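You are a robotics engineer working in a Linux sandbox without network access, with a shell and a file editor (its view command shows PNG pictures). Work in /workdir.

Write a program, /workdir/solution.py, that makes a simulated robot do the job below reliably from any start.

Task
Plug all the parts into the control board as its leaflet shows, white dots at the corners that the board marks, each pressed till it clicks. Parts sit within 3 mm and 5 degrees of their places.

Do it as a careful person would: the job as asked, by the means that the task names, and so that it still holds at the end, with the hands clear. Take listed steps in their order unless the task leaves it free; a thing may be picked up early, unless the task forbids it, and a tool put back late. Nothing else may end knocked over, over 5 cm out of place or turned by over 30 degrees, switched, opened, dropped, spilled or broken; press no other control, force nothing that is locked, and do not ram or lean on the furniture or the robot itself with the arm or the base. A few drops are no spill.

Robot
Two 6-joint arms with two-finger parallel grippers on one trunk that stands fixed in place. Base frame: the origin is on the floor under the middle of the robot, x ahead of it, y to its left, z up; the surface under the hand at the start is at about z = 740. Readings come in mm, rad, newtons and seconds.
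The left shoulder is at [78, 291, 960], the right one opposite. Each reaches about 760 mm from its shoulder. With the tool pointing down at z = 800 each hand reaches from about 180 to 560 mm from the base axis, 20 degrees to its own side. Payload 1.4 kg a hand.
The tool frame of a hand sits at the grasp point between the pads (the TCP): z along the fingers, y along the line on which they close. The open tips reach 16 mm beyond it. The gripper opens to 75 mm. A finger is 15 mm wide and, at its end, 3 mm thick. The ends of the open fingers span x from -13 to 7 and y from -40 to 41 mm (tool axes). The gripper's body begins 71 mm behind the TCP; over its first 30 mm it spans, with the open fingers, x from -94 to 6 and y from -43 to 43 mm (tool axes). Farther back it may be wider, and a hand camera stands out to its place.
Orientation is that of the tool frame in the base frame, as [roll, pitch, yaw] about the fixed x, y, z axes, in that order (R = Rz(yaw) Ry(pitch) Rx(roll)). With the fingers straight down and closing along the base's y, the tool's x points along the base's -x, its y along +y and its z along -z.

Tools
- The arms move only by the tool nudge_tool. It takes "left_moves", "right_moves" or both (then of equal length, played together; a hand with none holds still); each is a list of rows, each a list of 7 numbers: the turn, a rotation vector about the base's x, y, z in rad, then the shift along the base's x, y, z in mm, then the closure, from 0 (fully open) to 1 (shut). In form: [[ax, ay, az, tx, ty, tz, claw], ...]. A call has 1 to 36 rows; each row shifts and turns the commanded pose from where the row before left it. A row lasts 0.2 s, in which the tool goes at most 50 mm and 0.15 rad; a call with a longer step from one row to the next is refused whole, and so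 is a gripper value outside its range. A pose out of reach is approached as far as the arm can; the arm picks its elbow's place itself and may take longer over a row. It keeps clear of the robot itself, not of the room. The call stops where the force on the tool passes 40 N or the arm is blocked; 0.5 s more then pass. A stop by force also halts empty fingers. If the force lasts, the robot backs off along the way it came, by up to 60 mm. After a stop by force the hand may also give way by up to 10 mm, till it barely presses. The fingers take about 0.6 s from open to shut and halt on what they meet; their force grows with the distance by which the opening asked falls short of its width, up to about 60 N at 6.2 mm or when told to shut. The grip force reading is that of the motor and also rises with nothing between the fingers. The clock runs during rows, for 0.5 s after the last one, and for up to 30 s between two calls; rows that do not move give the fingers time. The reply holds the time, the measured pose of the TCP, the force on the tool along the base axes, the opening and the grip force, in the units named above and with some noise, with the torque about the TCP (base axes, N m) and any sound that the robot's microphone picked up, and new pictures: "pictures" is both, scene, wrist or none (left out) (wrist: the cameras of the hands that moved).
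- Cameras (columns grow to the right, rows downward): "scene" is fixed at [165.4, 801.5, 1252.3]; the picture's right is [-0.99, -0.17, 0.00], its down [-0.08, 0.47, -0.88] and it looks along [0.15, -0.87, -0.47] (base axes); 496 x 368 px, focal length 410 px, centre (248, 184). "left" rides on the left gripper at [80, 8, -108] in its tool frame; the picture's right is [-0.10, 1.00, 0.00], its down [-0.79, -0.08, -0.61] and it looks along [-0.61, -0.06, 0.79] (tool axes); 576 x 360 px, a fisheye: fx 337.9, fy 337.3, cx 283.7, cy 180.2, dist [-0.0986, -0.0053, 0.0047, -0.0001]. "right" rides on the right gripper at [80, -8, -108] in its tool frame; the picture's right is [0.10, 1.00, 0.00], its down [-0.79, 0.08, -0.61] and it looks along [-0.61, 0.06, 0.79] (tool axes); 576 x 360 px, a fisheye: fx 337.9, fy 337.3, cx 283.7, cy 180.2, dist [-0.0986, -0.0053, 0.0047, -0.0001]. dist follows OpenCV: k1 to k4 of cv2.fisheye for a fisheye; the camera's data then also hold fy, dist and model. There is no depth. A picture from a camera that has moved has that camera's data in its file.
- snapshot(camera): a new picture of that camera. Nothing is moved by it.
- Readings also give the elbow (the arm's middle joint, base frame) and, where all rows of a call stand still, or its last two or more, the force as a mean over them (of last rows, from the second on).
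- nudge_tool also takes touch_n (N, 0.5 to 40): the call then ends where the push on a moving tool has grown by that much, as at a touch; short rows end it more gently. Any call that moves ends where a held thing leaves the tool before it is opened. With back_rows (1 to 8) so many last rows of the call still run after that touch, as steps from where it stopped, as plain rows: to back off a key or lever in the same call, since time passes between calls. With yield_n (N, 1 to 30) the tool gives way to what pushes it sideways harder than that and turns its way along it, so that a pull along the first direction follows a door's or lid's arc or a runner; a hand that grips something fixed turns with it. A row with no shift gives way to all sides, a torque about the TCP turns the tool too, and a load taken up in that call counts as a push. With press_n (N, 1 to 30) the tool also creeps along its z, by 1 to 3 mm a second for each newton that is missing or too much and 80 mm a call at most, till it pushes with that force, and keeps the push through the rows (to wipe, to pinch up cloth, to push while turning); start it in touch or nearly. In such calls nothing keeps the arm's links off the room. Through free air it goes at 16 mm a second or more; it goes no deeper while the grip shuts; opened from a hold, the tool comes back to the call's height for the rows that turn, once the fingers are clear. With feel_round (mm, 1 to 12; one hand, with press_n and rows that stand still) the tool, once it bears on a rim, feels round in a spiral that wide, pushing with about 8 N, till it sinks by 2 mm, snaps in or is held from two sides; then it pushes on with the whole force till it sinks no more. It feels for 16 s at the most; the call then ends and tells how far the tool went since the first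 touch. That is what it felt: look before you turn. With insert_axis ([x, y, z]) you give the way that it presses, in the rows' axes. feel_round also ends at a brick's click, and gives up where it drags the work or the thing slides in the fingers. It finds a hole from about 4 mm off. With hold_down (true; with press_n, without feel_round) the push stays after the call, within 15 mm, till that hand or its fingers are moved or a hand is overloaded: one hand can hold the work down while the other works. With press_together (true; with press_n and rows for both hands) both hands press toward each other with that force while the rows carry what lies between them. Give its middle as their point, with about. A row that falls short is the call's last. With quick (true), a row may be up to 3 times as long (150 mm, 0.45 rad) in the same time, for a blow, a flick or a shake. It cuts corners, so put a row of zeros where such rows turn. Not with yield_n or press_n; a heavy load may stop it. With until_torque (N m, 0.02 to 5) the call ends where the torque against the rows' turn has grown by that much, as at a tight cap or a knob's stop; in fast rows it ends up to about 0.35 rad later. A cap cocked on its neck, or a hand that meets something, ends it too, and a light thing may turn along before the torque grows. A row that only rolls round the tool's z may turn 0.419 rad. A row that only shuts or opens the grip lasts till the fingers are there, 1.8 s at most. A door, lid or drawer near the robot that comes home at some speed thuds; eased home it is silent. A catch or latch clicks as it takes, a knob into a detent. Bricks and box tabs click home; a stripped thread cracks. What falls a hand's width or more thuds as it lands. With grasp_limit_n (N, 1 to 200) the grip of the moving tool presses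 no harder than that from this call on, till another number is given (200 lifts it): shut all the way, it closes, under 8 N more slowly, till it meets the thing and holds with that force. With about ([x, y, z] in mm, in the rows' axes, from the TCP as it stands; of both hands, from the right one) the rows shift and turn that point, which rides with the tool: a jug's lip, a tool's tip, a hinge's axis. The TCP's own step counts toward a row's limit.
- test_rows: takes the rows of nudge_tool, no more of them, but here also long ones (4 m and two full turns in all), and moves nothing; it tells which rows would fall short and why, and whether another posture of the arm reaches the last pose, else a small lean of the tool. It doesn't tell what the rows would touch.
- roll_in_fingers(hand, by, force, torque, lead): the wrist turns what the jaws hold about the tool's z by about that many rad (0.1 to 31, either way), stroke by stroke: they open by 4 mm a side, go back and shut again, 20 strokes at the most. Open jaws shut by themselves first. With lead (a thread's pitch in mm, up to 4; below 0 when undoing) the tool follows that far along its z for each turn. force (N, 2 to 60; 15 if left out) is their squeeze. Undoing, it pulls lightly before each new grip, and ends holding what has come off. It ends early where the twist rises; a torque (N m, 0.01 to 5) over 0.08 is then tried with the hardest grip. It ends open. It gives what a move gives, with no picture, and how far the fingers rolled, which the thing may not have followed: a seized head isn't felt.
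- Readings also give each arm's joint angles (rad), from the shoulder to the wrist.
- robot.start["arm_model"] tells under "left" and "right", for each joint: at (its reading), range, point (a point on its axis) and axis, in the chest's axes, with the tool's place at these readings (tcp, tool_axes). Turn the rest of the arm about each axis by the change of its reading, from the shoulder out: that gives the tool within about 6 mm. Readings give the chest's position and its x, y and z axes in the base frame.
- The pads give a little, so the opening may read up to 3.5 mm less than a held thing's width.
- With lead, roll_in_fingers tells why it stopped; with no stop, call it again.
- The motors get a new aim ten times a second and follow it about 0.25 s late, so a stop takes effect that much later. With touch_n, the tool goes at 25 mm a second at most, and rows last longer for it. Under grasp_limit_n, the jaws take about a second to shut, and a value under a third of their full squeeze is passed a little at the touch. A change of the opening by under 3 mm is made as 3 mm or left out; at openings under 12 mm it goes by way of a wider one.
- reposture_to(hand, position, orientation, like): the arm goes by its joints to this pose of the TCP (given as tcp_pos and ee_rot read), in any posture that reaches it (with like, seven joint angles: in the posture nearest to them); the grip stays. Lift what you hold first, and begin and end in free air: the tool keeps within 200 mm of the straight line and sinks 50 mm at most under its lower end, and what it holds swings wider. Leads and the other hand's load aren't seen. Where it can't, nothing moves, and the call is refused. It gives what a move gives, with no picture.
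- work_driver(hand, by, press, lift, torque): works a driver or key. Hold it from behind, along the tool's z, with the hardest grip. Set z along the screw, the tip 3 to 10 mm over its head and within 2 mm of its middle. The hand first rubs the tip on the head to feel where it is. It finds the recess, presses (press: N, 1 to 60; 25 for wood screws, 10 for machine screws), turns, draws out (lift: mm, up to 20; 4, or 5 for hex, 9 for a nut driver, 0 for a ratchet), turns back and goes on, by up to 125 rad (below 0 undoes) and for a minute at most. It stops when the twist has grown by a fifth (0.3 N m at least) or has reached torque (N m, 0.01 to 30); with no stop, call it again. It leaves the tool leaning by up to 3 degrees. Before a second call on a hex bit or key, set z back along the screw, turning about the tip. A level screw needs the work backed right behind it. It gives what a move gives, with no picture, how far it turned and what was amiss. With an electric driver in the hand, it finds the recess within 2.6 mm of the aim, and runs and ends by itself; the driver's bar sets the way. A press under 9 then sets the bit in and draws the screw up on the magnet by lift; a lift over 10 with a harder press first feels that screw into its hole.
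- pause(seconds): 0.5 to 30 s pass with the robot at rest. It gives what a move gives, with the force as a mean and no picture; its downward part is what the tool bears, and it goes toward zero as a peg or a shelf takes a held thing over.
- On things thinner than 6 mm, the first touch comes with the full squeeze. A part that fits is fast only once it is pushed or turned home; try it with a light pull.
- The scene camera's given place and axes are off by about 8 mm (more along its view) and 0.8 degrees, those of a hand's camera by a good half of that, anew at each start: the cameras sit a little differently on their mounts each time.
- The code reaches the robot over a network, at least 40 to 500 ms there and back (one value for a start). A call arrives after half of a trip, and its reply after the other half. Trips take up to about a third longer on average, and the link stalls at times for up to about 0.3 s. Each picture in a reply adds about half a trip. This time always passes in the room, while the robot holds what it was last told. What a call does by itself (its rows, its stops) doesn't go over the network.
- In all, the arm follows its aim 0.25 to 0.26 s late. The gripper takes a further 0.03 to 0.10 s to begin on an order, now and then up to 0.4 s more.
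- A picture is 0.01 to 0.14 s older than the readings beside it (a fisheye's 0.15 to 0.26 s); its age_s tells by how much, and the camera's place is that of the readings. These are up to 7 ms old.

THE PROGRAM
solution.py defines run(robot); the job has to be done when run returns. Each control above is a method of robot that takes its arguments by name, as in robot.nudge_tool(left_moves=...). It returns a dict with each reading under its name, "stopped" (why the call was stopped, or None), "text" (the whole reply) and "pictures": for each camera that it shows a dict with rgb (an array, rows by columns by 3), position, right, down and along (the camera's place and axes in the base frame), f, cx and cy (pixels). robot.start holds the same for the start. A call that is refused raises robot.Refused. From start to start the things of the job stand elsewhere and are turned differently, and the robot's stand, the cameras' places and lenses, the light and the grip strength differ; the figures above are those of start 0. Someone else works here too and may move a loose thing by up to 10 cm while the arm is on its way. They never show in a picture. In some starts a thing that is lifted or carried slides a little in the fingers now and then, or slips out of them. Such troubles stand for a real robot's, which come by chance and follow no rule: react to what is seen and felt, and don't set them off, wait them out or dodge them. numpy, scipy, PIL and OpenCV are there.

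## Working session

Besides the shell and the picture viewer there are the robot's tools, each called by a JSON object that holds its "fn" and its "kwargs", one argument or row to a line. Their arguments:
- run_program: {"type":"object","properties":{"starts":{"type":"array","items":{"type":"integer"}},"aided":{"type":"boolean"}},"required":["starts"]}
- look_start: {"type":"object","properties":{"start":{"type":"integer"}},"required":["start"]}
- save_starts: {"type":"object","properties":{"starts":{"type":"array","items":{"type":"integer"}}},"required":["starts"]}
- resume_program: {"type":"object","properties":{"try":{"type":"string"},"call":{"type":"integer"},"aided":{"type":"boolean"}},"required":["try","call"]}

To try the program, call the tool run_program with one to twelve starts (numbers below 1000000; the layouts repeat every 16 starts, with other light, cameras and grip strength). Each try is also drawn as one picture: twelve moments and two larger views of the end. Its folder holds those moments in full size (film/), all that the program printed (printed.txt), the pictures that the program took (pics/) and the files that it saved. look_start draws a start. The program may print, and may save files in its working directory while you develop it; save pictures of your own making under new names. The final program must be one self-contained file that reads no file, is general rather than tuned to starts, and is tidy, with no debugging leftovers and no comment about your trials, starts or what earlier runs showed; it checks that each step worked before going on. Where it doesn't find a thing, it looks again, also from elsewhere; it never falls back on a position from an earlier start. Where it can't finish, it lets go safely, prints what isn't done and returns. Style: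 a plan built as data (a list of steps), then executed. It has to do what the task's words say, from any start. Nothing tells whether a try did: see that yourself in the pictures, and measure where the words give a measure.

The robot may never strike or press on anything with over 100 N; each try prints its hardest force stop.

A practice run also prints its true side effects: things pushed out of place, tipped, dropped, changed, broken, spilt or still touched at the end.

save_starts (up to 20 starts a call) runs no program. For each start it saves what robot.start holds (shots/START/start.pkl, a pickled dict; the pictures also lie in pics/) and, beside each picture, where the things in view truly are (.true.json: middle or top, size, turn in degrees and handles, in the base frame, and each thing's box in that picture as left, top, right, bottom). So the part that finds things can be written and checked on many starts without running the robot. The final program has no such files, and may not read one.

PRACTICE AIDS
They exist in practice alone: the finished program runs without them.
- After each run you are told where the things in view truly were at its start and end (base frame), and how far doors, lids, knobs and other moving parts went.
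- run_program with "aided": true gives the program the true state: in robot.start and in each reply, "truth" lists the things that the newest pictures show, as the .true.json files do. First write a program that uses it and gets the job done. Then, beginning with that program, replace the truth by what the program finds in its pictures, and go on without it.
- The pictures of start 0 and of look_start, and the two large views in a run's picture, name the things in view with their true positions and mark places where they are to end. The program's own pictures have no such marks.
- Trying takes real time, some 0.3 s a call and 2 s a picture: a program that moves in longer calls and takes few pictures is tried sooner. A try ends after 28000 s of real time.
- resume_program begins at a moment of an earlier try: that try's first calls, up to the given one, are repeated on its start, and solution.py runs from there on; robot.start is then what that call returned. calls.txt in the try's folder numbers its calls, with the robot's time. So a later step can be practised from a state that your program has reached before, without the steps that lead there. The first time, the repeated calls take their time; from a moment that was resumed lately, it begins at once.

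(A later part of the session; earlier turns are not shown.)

{"fn": "run_program", "kwargs": {
  "starts": [0,1,4,6,7,8,9,10,11,12,13,14]
}}

```text
start 0: the program ran to its end; ended at 72 s after 20 calls; force stops 0; side effects: none; picture: runs/008_start0/film.png
truly, at the start (base frame, mm): processor module middle [542.0, -42.0, 758.0], turned -153.0 degrees; regulator module middle [432.0, 302.0, 757.0], turned 69.0 degrees; receiver module middle [552.0, 13.0, 758.0], turned 73.0 degrees; motor driver middle [213.0, 316.0, 751.0], turned -63.0 degrees; motor driver middle [529.0, 158.0, 756.0], turned 105.0 degrees; plug-in relay middle [539.0, 91.0, 756.0], turned -37.0 degrees; plug-in relay middle [562.0, 185.0, 756.0], turned 86.0 degrees; green blade fuse middle [401.0, -216.0, 752.0], turned 18.0 degrees; orange blade fuse middle [520.0, -98.0, 752.0], turned -84.0 degrees; red blade fuse middle [484.0, -124.0, 752.0], turned 82.0 degrees; two-way terminal block middle [354.0, -209.0, 755.0], turned 10.0 degrees; two-way terminal block middle [510.0, -253.0, 755.0], turned 164.0 degrees; three-way terminal block middle [288.0, -9.0, 755.0], turned -9.0 degrees; four-way terminal block middle [553.0, -90.0, 755.0], turned -54.0 degrees; speed knob middle [225.0, 193.0, 752.0], turned -56.0 degrees; folded club t-shirt middle [380.0, -418.0, 771.0], turned -89.0 degrees
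truly, at the end (base frame, mm): processor module middle [542.0, -42.0, 758.0], turned -153.0 degrees; regulator module middle [432.0, 302.0, 757.0], turned 69.0 degrees; receiver module middle [552.0, 13.0, 758.0], turned 73.0 degrees; motor driver middle [213.0, 316.0, 751.0], turned -63.0 degrees; motor driver middle [529.0, 158.0, 756.0], turned 105.0 degrees; plug-in relay middle [539.0, 91.0, 756.0], turned -37.0 degrees; plug-in relay middle [562.0, 185.0, 756.0], turned 86.0 degrees; green blade fuse middle [401.0, -216.0, 752.0], turned 18.0 degrees; orange blade fuse middle [520.0, -98.0, 752.0], turned -84.0 degrees; red blade fuse middle [484.0, -124.0, 752.0], turned 82.0 degrees; two-way terminal block middle [510.0, -253.0, 755.0], turned 164.0 degrees; three-way terminal block middle [288.0, -9.0, 755.0], turned -9.0 degrees; four-way terminal block middle [553.0, -90.0, 755.0], turned -54.0 degrees; speed knob middle [225.0, 193.0, 752.0], turned -56.0 degrees; folded club t-shirt middle [380.0, -418.0, 771.0], turned -89.0 degrees; folded club t-shirt middle [388.0, -413.0, 750.0], turned -91.0 degrees
right [-0.6 -2.1 -1.3 -0.6  0.7  0.3] 2.93
left [ 0.  -0.3 -0.3  1.6  0.7 -9.4] 0.32
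[0.7  0.75 0.73 0.67 0.79 0.69 0.77] [427.  30. 746.]
[0.78 0.8  0.76 0.75 0.84 0.73 0.76] [394.  23. 753.]

start 1: the program ran to its end; ended at 74 s after 20 calls; force stops 0; side effects: none; picture: runs/008_start1/film.png
truly, at the start (base frame, mm): processor module middle [325.0, 148.0, 758.0], turned -148.0 degrees; regulator module middle [412.0, 246.0, 757.0], turned 29.0 degrees; receiver module middle [649.0, 344.0, 750.0], turned 173.0 degrees; motor driver middle [513.0, 365.0, 756.0], turned 13.0 degrees; motor driver middle [344.0, 63.0, 756.0], turned -57.0 degrees; plug-in relay middle [402.0, 305.0, 756.0], turned -70.0 degrees; plug-in relay middle [590.0, 103.0, 756.0], turned 101.0 degrees; green blade fuse middle [304.0, -174.0, 752.0], turned -46.0 degrees; orange blade fuse middle [294.0, 77.0, 752.0], turned -26.0 degrees; red blade fuse middle [356.0, -42.0, 752.0], turned 51.0 degrees; two-way terminal block middle [609.0, -214.0, 755.0], turned -38.0 degrees; two-way terminal block middle [344.0, -127.0, 755.0], turned 78.0 degrees; three-way terminal block middle [551.0, -196.0, 755.0], turned -52.0 degrees; four-way terminal block middle [571.0, 24.0, 755.0], turned -69.0 degrees; speed knob middle [538.0, 303.0, 756.0], turned -39.0 degrees; control board middle [465.0, 80.0, 768.0], turned -90.0 degrees
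truly, at the end (base frame, mm): processor module middle [325.0, 148.0, 758.0], turned -148.0 degrees; regulator module middle [412.0, 246.0, 757.0], turned 29.0 degrees; receiver module middle [649.0, 344.0, 750.0], turned 173.0 degrees; motor driver middle [513.0, 365.0, 756.0], turned 13.0 degrees; motor driver middle [344.0, 63.0, 756.0], turned -57.0 degrees; plug-in relay middle [402.0, 305.0, 756.0], turned -70.0 degrees; plug-in relay middle [590.0, 103.0, 756.0], turned 101.0 degrees; green blade fuse middle [304.0, -174.0, 752.0], turned -46.0 degrees; orange blade fuse middle [294.0, 77.0, 752.0], turned -26.0 degrees; red blade fuse middle [356.0, -42.0, 752.0], turned 51.0 degrees; two-way terminal block middle [609.0, -214.0, 755.0], turned -38.0 degrees; two-way terminal block middle [344.0, -127.0, 755.0], turned 78.0 degrees; three-way terminal block middle [551.0, -196.0, 755.0], turned -52.0 degrees; four-way terminal block middle [571.0, 24.0, 755.0], turned -69.0 degrees; speed knob middle [538.0, 303.0, 756.0], turned -39.0 degrees; flux jar middle [345.0, 465.0, 765.0], turned -90.0 degrees
left [ 0.4  0.1 -0.3 -2.5 -0.2  3.1] 0.19
right [-0.3  0.3  0.1 -3.   1.3  0.2] 0.26
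[0.77 0.82 0.77 0.75 0.82 0.74 0.81] [466.  86. 741.]
[0.74 0.77 0.75 0.72 0.77 0.68 0.76] [463.  76. 745.]

start 4: the program ran to its end; ended at 69 s after 20 calls; force stops 0; side effects: none; picture: runs/008_start4/film.png
truly, at the start (base frame, mm): processor module middle [488.0, 362.0, 758.0], turned -149.0 degrees; regulator module middle [341.0, 196.0, 757.0], turned 40.0 degrees; receiver module middle [291.0, 303.0, 758.0], turned -116.0 degrees; motor driver middle [269.0, 167.0, 748.0], turned -41.0 degrees; motor driver middle [323.0, 344.0, 756.0], turned 5.0 degrees; plug-in relay middle [432.0, 279.0, 756.0], turned 115.0 degrees; plug-in relay middle [419.0, 386.0, 754.0], turned 167.0 degrees; green blade fuse middle [399.0, -204.0, 752.0], turned -63.0 degrees; orange blade fuse middle [568.0, -206.0, 752.0], turned -90.0 degrees; red blade fuse middle [465.0, -133.0, 752.0], turned 132.0 degrees; two-way terminal block middle [576.0, 230.0, 755.0], turned -107.0 degrees; two-way terminal block middle [586.0, 136.0, 755.0], turned -36.0 degrees; three-way terminal block middle [321.0, 126.0, 755.0], turned 16.0 degrees; four-way terminal block middle [598.0, -9.0, 755.0], turned -78.0 degrees; speed knob middle [520.0, 283.0, 756.0], turned 63.0 degrees; flux jar middle [345.0, 465.0, 765.0], turned -90.0 degrees
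truly, at the end (base frame, mm): processor module middle [488.0, 362.0, 758.0], turned -149.0 degrees; regulator module middle [341.0, 196.0, 757.0], turned 40.0 degrees; receiver module middle [291.0, 303.0, 758.0], turned -116.0 degrees; motor driver middle [269.0, 167.0, 748.0], turned -41.0 degrees; motor driver middle [323.0, 344.0, 756.0], turned 5.0 degrees; plug-in relay middle [432.0, 279.0, 756.0], turned 115.0 degrees; plug-in relay middle [419.0, 386.0, 754.0], turned 167.0 degrees; green blade fuse middle [399.0, -204.0, 752.0], turned -63.0 degrees; orange blade fuse middle [568.0, -206.0, 752.0], turned -90.0 degrees; red blade fuse middle [465.0, -133.0, 752.0], turned 132.0 degrees; two-way terminal block middle [576.0, 230.0, 755.0], turned -107.0 degrees; two-way terminal block middle [586.0, 136.0, 755.0], turned -36.0 degrees; three-way terminal block middle [321.0, 126.0, 755.0], turned 16.0 degrees; four-way terminal block middle [598.0, -9.0, 755.0], turned -78.0 degrees; speed knob middle [520.0, 283.0, 756.0], turned 63.0 degrees; flux jar middle [345.0, 465.0, 765.0], turned -90.0 degrees
left [ 0.1 -0.4  0.1 -0.2 -4.3  1.1] 0.18
right [ 0.1  0.3 -0.  -0.6  3.3 -3.1] 0.27
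[0.78 0.83 0.79 0.77 0.8  0.74 0.83] [457.  74. 743.]
[0.76 0.79 0.78 0.76 0.81 0.7  0.79] [453.  71. 743.]

start 6: the program ran to its end; ended at 81 s after 20 calls; force stops 0; side effects: none; picture: runs/008_start6/film.png
truly, at the start (base frame, mm): processor module middle [396.0, -20.0, 758.0], turned 96.0 degrees; regulator module middle [324.0, 256.0, 753.0], turned -66.0 degrees; receiver module middle [347.0, -7.0, 758.0], turned 124.0 degrees; motor driver middle [327.0, 120.0, 753.0], turned -172.0 degrees; motor driver middle [406.0, 185.0, 756.0], turned -158.0 degrees; plug-in relay middle [363.0, 60.0, 756.0], turned 175.0 degrees; plug-in relay middle [349.0, 188.0, 756.0], turned -145.0 degrees; green blade fuse middle [570.0, -310.0, 752.0], turned -147.0 degrees; orange blade fuse middle [320.0, -263.0, 748.0], turned 172.0 degrees; red blade fuse middle [644.0, -42.0, 752.0], turned 50.0 degrees; two-way terminal block middle [656.0, 54.0, 755.0], turned 72.0 degrees; two-way terminal block middle [501.0, -258.0, 755.0], turned -122.0 degrees; three-way terminal block middle [691.0, -266.0, 751.0], turned 142.0 degrees; four-way terminal block middle [386.0, -245.0, 755.0], turned 158.0 degrees; speed knob middle [582.0, 114.0, 756.0], turned -75.0 degrees; control board middle [515.0, -20.0, 768.0], turned -90.0 degrees
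truly, at the end (base frame, mm): processor module middle [396.0, -20.0, 758.0], turned 96.0 degrees; regulator module middle [324.0, 256.0, 753.0], turned -66.0 degrees; receiver module middle [347.0, -7.0, 758.0], turned 124.0 degrees; motor driver middle [327.0, 120.0, 753.0], turned -172.0 degrees; motor driver middle [406.0, 185.0, 756.0], turned -158.0 degrees; plug-in relay middle [363.0, 60.0, 756.0], turned 175.0 degrees; plug-in relay middle [349.0, 188.0, 756.0], turned -145.0 degrees; green blade fuse middle [570.0, -310.0, 752.0], turned -147.0 degrees; orange blade fuse middle [320.0, -263.0, 748.0], turned 172.0 degrees; red blade fuse middle [644.0, -42.0, 752.0], turned 50.0 degrees; two-way terminal block middle [656.0, 54.0, 755.0], turned 72.0 degrees; two-way terminal block middle [501.0, -258.0, 755.0], turned -122.0 degrees; three-way terminal block middle [691.0, -266.0, 751.0], turned 142.0 degrees; four-way terminal block middle [386.0, -245.0, 755.0], turned 158.0 degrees; speed knob middle [582.0, 114.0, 756.0], turned -75.0 degrees; dusting brush middle [390.0, 465.0, 783.0], turned -90.0 degrees
right [-0.2  0.2 -0.  -1.6  3.1 -7.3] 0.25
left [-0.1 -0.  -0.  -3.  -2.4  4.2] 0.21
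[0.78 0.82 0.78 0.76 0.82 0.75 0.8 ] [508. -23. 753.]
[0.79 0.79 0.76 0.8  0.8  0.7  0.81] [519. -19. 749.]

start 7: the program ran to its end; ended at 69 s after 20 calls; force stops 0; side effects: none; picture: runs/008_start7/film.png
truly, at the start (base frame, mm): processor module middle [380.0, 286.0, 758.0], turned -47.0 degrees; regulator module middle [663.0, 347.0, 749.0], turned 174.0 degrees; receiver module middle [659.0, 175.0, 758.0], turned 39.0 degrees; motor driver middle [655.0, 234.0, 756.0], turned -103.0 degrees; motor driver middle [386.0, 74.0, 756.0], turned -41.0 degrees; plug-in relay middle [454.0, 239.0, 756.0], turned 6.0 degrees; plug-in relay middle [533.0, 176.0, 756.0], turned -170.0 degrees; green blade fuse middle [649.0, 61.0, 752.0], turned -115.0 degrees; orange blade fuse middle [399.0, -54.0, 752.0], turned 63.0 degrees; red blade fuse middle [384.0, 145.0, 752.0], turned 94.0 degrees; two-way terminal block middle [628.0, -265.0, 755.0], turned -146.0 degrees; two-way terminal block middle [368.0, -259.0, 755.0], turned -44.0 degrees; three-way terminal block middle [476.0, -178.0, 755.0], turned 19.0 degrees; four-way terminal block middle [358.0, -108.0, 755.0], turned -78.0 degrees; speed knob middle [459.0, 281.0, 756.0], turned -173.0 degrees; folded club t-shirt middle [480.0, -418.0, 771.0], turned -89.0 degrees
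truly, at the end (base frame, mm): processor module middle [380.0, 286.0, 758.0], turned -47.0 degrees; regulator module middle [663.0, 347.0, 749.0], turned 174.0 degrees; receiver module middle [659.0, 175.0, 758.0], turned 39.0 degrees; motor driver middle [655.0, 234.0, 756.0], turned -103.0 degrees; motor driver middle [386.0, 74.0, 756.0], turned -41.0 degrees; plug-in relay middle [454.0, 239.0, 756.0], turned 6.0 degrees; plug-in relay middle [533.0, 176.0, 756.0], turned -170.0 degrees; green blade fuse middle [649.0, 61.0, 752.0], turned -115.0 degrees; orange blade fuse middle [399.0, -54.0, 752.0], turned 63.0 degrees; red blade fuse middle [384.0, 145.0, 752.0], turned 94.0 degrees; two-way terminal block middle [628.0, -265.0, 755.0], turned -146.0 degrees; two-way terminal block middle [368.0, -259.0, 755.0], turned -44.0 degrees; three-way terminal block middle [476.0, -178.0, 755.0], turned 19.0 degrees; four-way terminal block middle [358.0, -108.0, 755.0], turned -78.0 degrees; speed knob middle [459.0, 281.0, 756.0], turned -173.0 degrees; flux jar middle [395.0, 415.0, 765.0], turned -90.0 degrees
right [ 1.1 -1.5  1.3  0.2 -0.3 -0.5] 1.48
left [ 0.   0.2 -0.   1.4 -2.7 -2.7] 0.2
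[0.75 0.76 0.74 0.7  0.79 0.74 0.77] [523.  35. 740.]
[0.73 0.76 0.73 0.74 0.78 0.67 0.71] [513.  27. 743.]

start 8: the program ran to its end; ended at 83 s after 20 calls; force stops 0; side effects: none; picture: runs/008_start8/film.png
truly, at the start (base frame, mm): processor module middle [577.0, 239.0, 758.0], turned 165.0 degrees; regulator module middle [611.0, -28.0, 757.0], turned -122.0 degrees; receiver module middle [305.0, 139.0, 758.0], turned -42.0 degrees; motor driver middle [327.0, 75.0, 756.0], turned 165.0 degrees; motor driver middle [343.0, 314.0, 756.0], turned 165.0 degrees; plug-in relay middle [485.0, 273.0, 756.0], turned -32.0 degrees; plug-in relay middle [425.0, -56.0, 756.0], turned -102.0 degrees; green blade fuse middle [310.0, -153.0, 752.0], turned -14.0 degrees; orange blade fuse middle [347.0, -17.0, 752.0], turned -177.0 degrees; red blade fuse middle [290.0, 24.0, 752.0], turned 41.0 degrees; two-way terminal block middle [599.0, -126.0, 755.0], turned -85.0 degrees; two-way terminal block middle [573.0, -210.0, 755.0], turned 33.0 degrees; three-way terminal block middle [475.0, 222.0, 755.0], turned -154.0 degrees; four-way terminal block middle [293.0, -32.0, 755.0], turned -112.0 degrees; speed knob middle [298.0, 334.0, 756.0], turned -25.0 degrees; flux jar middle [345.0, 465.0, 765.0], turned -90.0 degrees
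truly, at the end (base frame, mm): processor module middle [577.0, 239.0, 758.0], turned 165.0 degrees; regulator module middle [611.0, -28.0, 757.0], turned -122.0 degrees; receiver module middle [305.0, 139.0, 758.0], turned -42.0 degrees; motor driver middle [327.0, 75.0, 756.0], turned 165.0 degrees; motor driver middle [343.0, 314.0, 756.0], turned 165.0 degrees; plug-in relay middle [485.0, 273.0, 756.0], turned -32.0 degrees; plug-in relay middle [425.0, -56.0, 756.0], turned -102.0 degrees; green blade fuse middle [310.0, -153.0, 752.0], turned -14.0 degrees; orange blade fuse middle [347.0, -17.0, 752.0], turned -177.0 degrees; red blade fuse middle [290.0, 24.0, 752.0], turned 41.0 degrees; two-way terminal block middle [599.0, -126.0, 755.0], turned -85.0 degrees; two-way terminal block middle [573.0, -210.0, 755.0], turned 33.0 degrees; three-way terminal block middle [475.0, 222.0, 755.0], turned -154.0 degrees; four-way terminal block middle [293.0, -32.0, 755.0], turned -112.0 degrees; speed knob middle [298.0, 334.0, 756.0], turned -25.0 degrees; flux jar middle [345.0, 465.0, 765.0], turned -90.0 degrees
left [ 0.3  0.3 -0.3  2.8  1.1 -3.6] 0.19
right [-0.5 -0.   0.2 -7.1 -1.3  6.4] 0.27
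[0.75 0.78 0.77 0.73 0.82 0.73 0.8 ] [455.  85. 743.]
[0.75 0.79 0.77 0.76 0.79 0.71 0.76] [459.  73. 743.]

start 9: the program ran to its end; ended at 70 s after 20 calls; force stops 0; side effects: none; picture: runs/008_start9/film.png
truly, at the start (base frame, mm): processor module middle [308.0, 51.0, 758.0], turned 122.0 degrees; regulator module middle [337.0, 140.0, 757.0], turned 41.0 degrees; receiver module middle [598.0, -134.0, 758.0], turned -168.0 degrees; motor driver middle [468.0, 100.0, 756.0], turned 107.0 degrees; motor driver middle [273.0, 175.0, 748.0], turned 112.0 degrees; plug-in relay middle [510.0, 213.0, 756.0], turned 128.0 degrees; plug-in relay middle [289.0, -170.0, 756.0], turned -174.0 degrees; green blade fuse middle [287.0, -125.0, 752.0], turned 117.0 degrees; orange blade fuse middle [348.0, -122.0, 752.0], turned 153.0 degrees; red blade fuse middle [275.0, -35.0, 749.0], turned -179.0 degrees; two-way terminal block middle [350.0, 20.0, 755.0], turned -20.0 degrees; two-way terminal block middle [408.0, -253.0, 755.0], turned 149.0 degrees; three-way terminal block middle [473.0, -237.0, 755.0], turned -113.0 degrees; four-way terminal block middle [610.0, -343.0, 755.0], turned 95.0 degrees; speed knob middle [320.0, 211.0, 756.0], turned 26.0 degrees; control board middle [465.0, -70.0, 768.0], turned -90.0 degrees
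truly, at the end (base frame, mm): processor module middle [308.0, 51.0, 758.0], turned 122.0 degrees; regulator module middle [337.0, 140.0, 757.0], turned 41.0 degrees; receiver module middle [598.0, -134.0, 758.0], turned -168.0 degrees; motor driver middle [468.0, 100.0, 756.0], turned 107.0 degrees; motor driver middle [273.0, 175.0, 748.0], turned 112.0 degrees; plug-in relay middle [510.0, 213.0, 756.0], turned 128.0 degrees; plug-in relay middle [289.0, -170.0, 756.0], turned -174.0 degrees; green blade fuse middle [287.0, -125.0, 752.0], turned 117.0 degrees; orange blade fuse middle [348.0, -122.0, 752.0], turned 153.0 degrees; red blade fuse middle [275.0, -35.0, 749.0], turned -179.0 degrees; two-way terminal block middle [350.0, 20.0, 755.0], turned -20.0 degrees; two-way terminal block middle [408.0, -253.0, 755.0], turned 149.0 degrees; three-way terminal block middle [473.0, -237.0, 755.0], turned -113.0 degrees; four-way terminal block middle [610.0, -343.0, 755.0], turned 95.0 degrees; speed knob middle [320.0, 211.0, 756.0], turned 26.0 degrees; dusting brush middle [340.0, 415.0, 783.0], turned -90.0 degrees
right [ 0.2  0.1  0.   1.  -0.6 -8.4] 0.27
left [-0.2  0.1  0.6  4.9  2.  -4.1] 0.2
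[0.75 0.77 0.71 0.7  0.8  0.7  0.75] [459. -65. 746.]
[0.77 0.79 0.77 0.75 0.79 0.72 0.74] [479. -65. 744.]

start 10: the program ran to its end; ended at 71 s after 20 calls; force stops 0; side effects: none; picture: runs/008_start10/film.png
truly, at the start (base frame, mm): processor module middle [377.0, 139.0, 755.0], turned 119.0 degrees; regulator module middle [694.0, 4.0, 757.0], turned 104.0 degrees; receiver module middle [691.0, -67.0, 758.0], turned 57.0 degrees; motor driver middle [679.0, 49.0, 756.0], turned -114.0 degrees; motor driver middle [423.0, 46.0, 756.0], turned 10.0 degrees; plug-in relay middle [445.0, 131.0, 756.0], turned -176.0 degrees; plug-in relay middle [436.0, -74.0, 756.0], turned -51.0 degrees; green blade fuse middle [375.0, 46.0, 749.0], turned -171.0 degrees; orange blade fuse middle [436.0, -121.0, 752.0], turned -148.0 degrees; red blade fuse middle [509.0, -222.0, 752.0], turned 77.0 degrees; two-way terminal block middle [703.0, -340.0, 755.0], turned 110.0 degrees; two-way terminal block middle [409.0, -196.0, 755.0], turned 52.0 degrees; three-way terminal block middle [398.0, -328.0, 755.0], turned 93.0 degrees; four-way terminal block middle [619.0, -280.0, 755.0], turned 116.0 degrees; speed knob middle [387.0, -145.0, 756.0], turned 155.0 degrees; dusting brush middle [440.0, 415.0, 783.0], turned -90.0 degrees
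truly, at the end (base frame, mm): processor module middle [377.0, 139.0, 755.0], turned 119.0 degrees; regulator module middle [694.0, 4.0, 757.0], turned 104.0 degrees; receiver module middle [691.0, -67.0, 758.0], turned 57.0 degrees; motor driver middle [679.0, 49.0, 756.0], turned -114.0 degrees; motor driver middle [423.0, 46.0, 756.0], turned 10.0 degrees; plug-in relay middle [445.0, 131.0, 756.0], turned -176.0 degrees; plug-in relay middle [436.0, -74.0, 756.0], turned -51.0 degrees; green blade fuse middle [375.0, 46.0, 749.0], turned -171.0 degrees; orange blade fuse middle [436.0, -121.0, 752.0], turned -148.0 degrees; red blade fuse middle [509.0, -222.0, 752.0], turned 77.0 degrees; two-way terminal block middle [703.0, -340.0, 755.0], turned 110.0 degrees; two-way terminal block middle [409.0, -196.0, 755.0], turned 52.0 degrees; three-way terminal block middle [398.0, -328.0, 755.0], turned 93.0 degrees; four-way terminal block middle [619.0, -280.0, 755.0], turned 116.0 degrees; speed knob middle [387.0, -145.0, 756.0], turned 155.0 degrees; dusting brush middle [440.0, 415.0, 783.0], turned -90.0 degrees
left [-0.3  0.3 -0.4  0.7  3.9 -6.9] 0.23
right [-0.4  0.2  0.   0.9  0.9  1.8] 0.23
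[0.76 0.78 0.77 0.75 0.82 0.7  0.77] [588. -74. 752.]
[0.75 0.76 0.78 0.76 0.77 0.72 0.77] [566. -73. 756.]

start 11: the program ran to its end; ended at 77 s after 20 calls; force stops 0; side effects: none; picture: runs/008_start11/film.png
truly, at the start (base frame, mm): processor module middle [593.0, 310.0, 758.0], turned 165.0 degrees; regulator module middle [314.0, 59.0, 748.0], turned -47.0 degrees; receiver module middle [627.0, 99.0, 758.0], turned -87.0 degrees; motor driver middle [654.0, 268.0, 756.0], turned -97.0 degrees; motor driver middle [412.0, 341.0, 751.0], turned -178.0 degrees; plug-in relay middle [518.0, 303.0, 756.0], turned -63.0 degrees; plug-in relay middle [377.0, -24.0, 756.0], turned 66.0 degrees; green blade fuse middle [623.0, -119.0, 752.0], turned -39.0 degrees; orange blade fuse middle [445.0, -143.0, 752.0], turned -90.0 degrees; red blade fuse middle [345.0, -198.0, 752.0], turned 88.0 degrees; two-way terminal block middle [385.0, 136.0, 755.0], turned -34.0 degrees; two-way terminal block middle [369.0, -96.0, 755.0], turned -18.0 degrees; three-way terminal block middle [688.0, -246.0, 751.0], turned 68.0 degrees; four-way terminal block middle [382.0, -184.0, 755.0], turned -89.0 degrees; speed knob middle [325.0, 270.0, 752.0], turned -177.0 degrees; folded club t-shirt middle [480.0, -418.0, 771.0], turned -89.0 degrees
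truly, at the end (base frame, mm): processor module middle [593.0, 310.0, 758.0], turned 165.0 degrees; regulator module middle [314.0, 59.0, 748.0], turned -47.0 degrees; receiver module middle [627.0, 99.0, 758.0], turned -87.0 degrees; motor driver middle [654.0, 268.0, 756.0], turned -97.0 degrees; motor driver middle [412.0, 341.0, 751.0], turned -178.0 degrees; plug-in relay middle [518.0, 303.0, 756.0], turned -63.0 degrees; plug-in relay middle [377.0, -24.0, 756.0], turned 66.0 degrees; green blade fuse middle [623.0, -119.0, 752.0], turned -39.0 degrees; orange blade fuse middle [445.0, -143.0, 752.0], turned -90.0 degrees; red blade fuse middle [345.0, -198.0, 752.0], turned 88.0 degrees; two-way terminal block middle [385.0, 136.0, 755.0], turned -34.0 degrees; two-way terminal block middle [369.0, -96.0, 755.0], turned -18.0 degrees; three-way terminal block middle [688.0, -246.0, 751.0], turned 68.0 degrees; four-way terminal block middle [382.0, -184.0, 755.0], turned -89.0 degrees; speed knob middle [325.0, 270.0, 752.0], turned -177.0 degrees; flux jar middle [395.0, 415.0, 765.0], turned -90.0 degrees
right [-0.3  0.1 -0.1 -3.6  0.  -1.3] 0.23
left [-0.1  0.1 -0.1  0.   1.8 -4.4] 0.2
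[0.77 0.8  0.74 0.74 0.8  0.73 0.82] [509.  36. 743.]
[0.76 0.81 0.75 0.76 0.81 0.7  0.77] [513.  25. 743.]

start 12: the program ran to its end; ended at 71 s after 20 calls; force stops 0; side effects: none; picture: runs/008_start12/film.png
truly, at the start (base frame, mm): processor module middle [543.0, 310.0, 758.0], turned -115.0 degrees; regulator module middle [281.0, 284.0, 757.0], turned 120.0 degrees; receiver module middle [360.0, 190.0, 758.0], turned -106.0 degrees; motor driver middle [401.0, 239.0, 756.0], turned 8.0 degrees; motor driver middle [299.0, 2.0, 756.0], turned -85.0 degrees; plug-in relay middle [225.0, 72.0, 752.0], turned -175.0 degrees; plug-in relay middle [537.0, 113.0, 756.0], turned -49.0 degrees; green blade fuse middle [262.0, -63.0, 752.0], turned 87.0 degrees; orange blade fuse middle [305.0, -109.0, 752.0], turned -92.0 degrees; red blade fuse middle [485.0, -212.0, 752.0], turned 68.0 degrees; two-way terminal block middle [533.0, -222.0, 755.0], turned 28.0 degrees; two-way terminal block middle [520.0, -87.0, 755.0], turned 13.0 degrees; three-way terminal block middle [570.0, -257.0, 755.0], turned -66.0 degrees; four-way terminal block middle [559.0, -133.0, 755.0], turned -19.0 degrees; speed knob middle [240.0, 213.0, 756.0], turned -166.0 degrees; folded club t-shirt middle [380.0, -418.0, 771.0], turned -89.0 degrees
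truly, at the end (base frame, mm): processor module middle [543.0, 310.0, 758.0], turned -115.0 degrees; regulator module middle [281.0, 284.0, 757.0], turned 120.0 degrees; receiver module middle [360.0, 190.0, 758.0], turned -106.0 degrees; motor driver middle [401.0, 239.0, 756.0], turned 8.0 degrees; motor driver middle [299.0, 2.0, 756.0], turned -85.0 degrees; plug-in relay middle [225.0, 72.0, 752.0], turned -175.0 degrees; plug-in relay middle [537.0, 113.0, 756.0], turned -49.0 degrees; green blade fuse middle [262.0, -63.0, 752.0], turned 87.0 degrees; orange blade fuse middle [305.0, -109.0, 752.0], turned -92.0 degrees; red blade fuse middle [485.0, -212.0, 752.0], turned 68.0 degrees; two-way terminal block middle [533.0, -222.0, 755.0], turned 28.0 degrees; two-way terminal block middle [520.0, -87.0, 755.0], turned 13.0 degrees; three-way terminal block middle [570.0, -257.0, 755.0], turned -66.0 degrees; four-way terminal block middle [559.0, -133.0, 755.0], turned -19.0 degrees; speed knob middle [240.0, 213.0, 756.0], turned -166.0 degrees; flux jar middle [295.0, 415.0, 765.0], turned -90.0 degrees
right [-0.7 -0.1 -0.9  3.8  0.8 -1.4] 0.78
left [-0.  -0.1  0.1 -4.6  1.5 -1.9] 0.23
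[0.74 0.79 0.75 0.73 0.77 0.69 0.77] [412.  26. 748.]
[0.77 0.81 0.78 0.73 0.82 0.74 0.79] [415.  24. 745.]

start 13: the program ran to its end; ended at 70 s after 20 calls; force stops 0; side effects: none; picture: runs/008_start13/film.png
truly, at the start (base frame, mm): processor module middle [553.0, 147.0, 758.0], turned -123.0 degrees; regulator module middle [525.0, -140.0, 757.0], turned 124.0 degrees; receiver module middle [505.0, 147.0, 758.0], turned -173.0 degrees; motor driver middle [258.0, -157.0, 756.0], turned 85.0 degrees; motor driver middle [278.0, 122.0, 756.0], turned -41.0 degrees; plug-in relay middle [547.0, 18.0, 756.0], turned 151.0 degrees; plug-in relay middle [507.0, 30.0, 756.0], turned 127.0 degrees; green blade fuse middle [498.0, -382.0, 752.0], turned -70.0 degrees; orange blade fuse middle [226.0, -68.0, 748.0], turned -93.0 degrees; red blade fuse middle [268.0, 4.0, 752.0], turned -164.0 degrees; two-way terminal block middle [241.0, -306.0, 755.0], turned 87.0 degrees; two-way terminal block middle [365.0, -342.0, 755.0], turned -5.0 degrees; three-way terminal block middle [281.0, -265.0, 755.0], turned 41.0 degrees; four-way terminal block middle [274.0, -100.0, 755.0], turned 122.0 degrees; speed knob middle [450.0, 162.0, 756.0], turned -84.0 degrees; dusting brush middle [290.0, 365.0, 783.0], turned -90.0 degrees
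truly, at the end (base frame, mm): processor module middle [553.0, 147.0, 758.0], turned -123.0 degrees; regulator module middle [525.0, -140.0, 757.0], turned 124.0 degrees; receiver module middle [505.0, 147.0, 758.0], turned -173.0 degrees; motor driver middle [258.0, -157.0, 756.0], turned 85.0 degrees; motor driver middle [278.0, 122.0, 756.0], turned -41.0 degrees; plug-in relay middle [547.0, 18.0, 756.0], turned 151.0 degrees; plug-in relay middle [507.0, 30.0, 756.0], turned 127.0 degrees; green blade fuse middle [498.0, -382.0, 752.0], turned -70.0 degrees; orange blade fuse middle [226.0, -68.0, 748.0], turned -93.0 degrees; red blade fuse middle [268.0, 4.0, 752.0], turned -164.0 degrees; two-way terminal block middle [241.0, -306.0, 755.0], turned 87.0 degrees; two-way terminal block middle [365.0, -342.0, 755.0], turned -5.0 degrees; three-way terminal block middle [281.0, -265.0, 755.0], turned 41.0 degrees; four-way terminal block middle [274.0, -100.0, 755.0], turned 122.0 degrees; speed knob middle [450.0, 162.0, 756.0], turned -84.0 degrees; dusting brush middle [290.0, 365.0, 783.0], turned -90.0 degrees
left [ 0.2  0.1  0.1 -0.6  4.5 -6.7] 0.19
right [-0.3  0.5  0.2  0.4 -1.   1.9] 0.24
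[0.77 0.79 0.75 0.7  0.81 0.7  0.75] [ 407. -115.  744.]
[0.75 0.77 0.75 0.75 0.78 0.69 0.77] [ 396. -125.  750.]

start 14: the program ran to its end; ended at 80 s after 20 calls; force stops 0; side effects: none; picture: runs/008_start14/film.png
truly, at the start (base frame, mm): processor module middle [575.0, -101.0, 758.0], turned -91.0 degrees; regulator module middle [342.0, 192.0, 751.0], turned 171.0 degrees; receiver module middle [340.0, -95.0, 758.0], turned -28.0 degrees; motor driver middle [288.0, -96.0, 756.0], turned -108.0 degrees; motor driver middle [414.0, 95.0, 756.0], turned 14.0 degrees; plug-in relay middle [512.0, 90.0, 756.0], turned -106.0 degrees; plug-in relay middle [314.0, 127.0, 756.0], turned -166.0 degrees; green blade fuse middle [391.0, -263.0, 752.0], turned 73.0 degrees; orange blade fuse middle [501.0, -408.0, 752.0], turned -16.0 degrees; red blade fuse middle [328.0, -35.0, 752.0], turned -13.0 degrees; two-way terminal block middle [619.0, -399.0, 755.0], turned -168.0 degrees; two-way terminal block middle [290.0, -299.0, 755.0], turned -69.0 degrees; three-way terminal block middle [318.0, -188.0, 755.0], turned 161.0 degrees; four-way terminal block middle [403.0, -349.0, 755.0], turned 102.0 degrees; speed knob middle [483.0, 23.0, 756.0], turned 173.0 degrees; flux jar middle [345.0, 265.0, 765.0], turned -90.0 degrees
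truly, at the end (base frame, mm): processor module middle [575.0, -101.0, 758.0], turned -91.0 degrees; regulator module middle [342.0, 192.0, 751.0], turned 171.0 degrees; receiver module middle [340.0, -95.0, 758.0], turned -28.0 degrees; motor driver middle [288.0, -96.0, 756.0], turned -108.0 degrees; motor driver middle [414.0, 95.0, 756.0], turned 14.0 degrees; plug-in relay middle [512.0, 90.0, 756.0], turned -106.0 degrees; plug-in relay middle [314.0, 127.0, 756.0], turned -166.0 degrees; green blade fuse middle [391.0, -263.0, 752.0], turned 73.0 degrees; orange blade fuse middle [501.0, -408.0, 752.0], turned -16.0 degrees; red blade fuse middle [328.0, -35.0, 752.0], turned -13.0 degrees; two-way terminal block middle [619.0, -399.0, 755.0], turned -168.0 degrees; two-way terminal block middle [290.0, -299.0, 755.0], turned -69.0 degrees; three-way terminal block middle [318.0, -188.0, 755.0], turned 161.0 degrees; four-way terminal block middle [403.0, -349.0, 755.0], turned 102.0 degrees; speed knob middle [483.0, 23.0, 756.0], turned 173.0 degrees; dusting brush middle [340.0, 365.0, 783.0], turned -90.0 degrees
right [ 0.3  0.  -0.1 -0.9 -3.7 -2.7] 0.24
left [-0.   0.  -0.3 -5.1 -0.5 -1.9] 0.22
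[0.77 0.79 0.2  0.32 0.8  0.71 0.78] [ 478. -122.  754.]
[0.77 0.76 0.76 0.75 0.8  0.71 0.76] [ 448. -131.  752.]
```

```bash
cd /workdir; ls; ls src; wc -l src/*
```

```text
__pycache__
ba1.pkl
ba1.py
ba2.pkl
base0.py
bm.py
bm2.pkl
bm2.py
built.py
cams.pkl
dev.py
fg.py
fg2.pkl
fg2.py
fitlib.py
fm.pkl
foc.py
geo.py
kin.py
kin0.py
km.py
km2.py
mont.py
pics
pm.py
pm0.pkl
pm2.pkl
pm2.py
reg.pkl
reg.py
runs
s2.py
s4.py
shots
solution.py
src
start0
sweep.py
t.py
v
a_head.py
b_shapes.py
c_model.py
d_render.py
e_compare.py
f_kin.py
g_hand.py
   66 src/a_head.py
   37 src/b_shapes.py
   59 src/c_model.py
  109 src/d_render.py
  143 src/e_compare.py
   45 src/f_kin.py
  213 src/g_hand.py
  672 total
```

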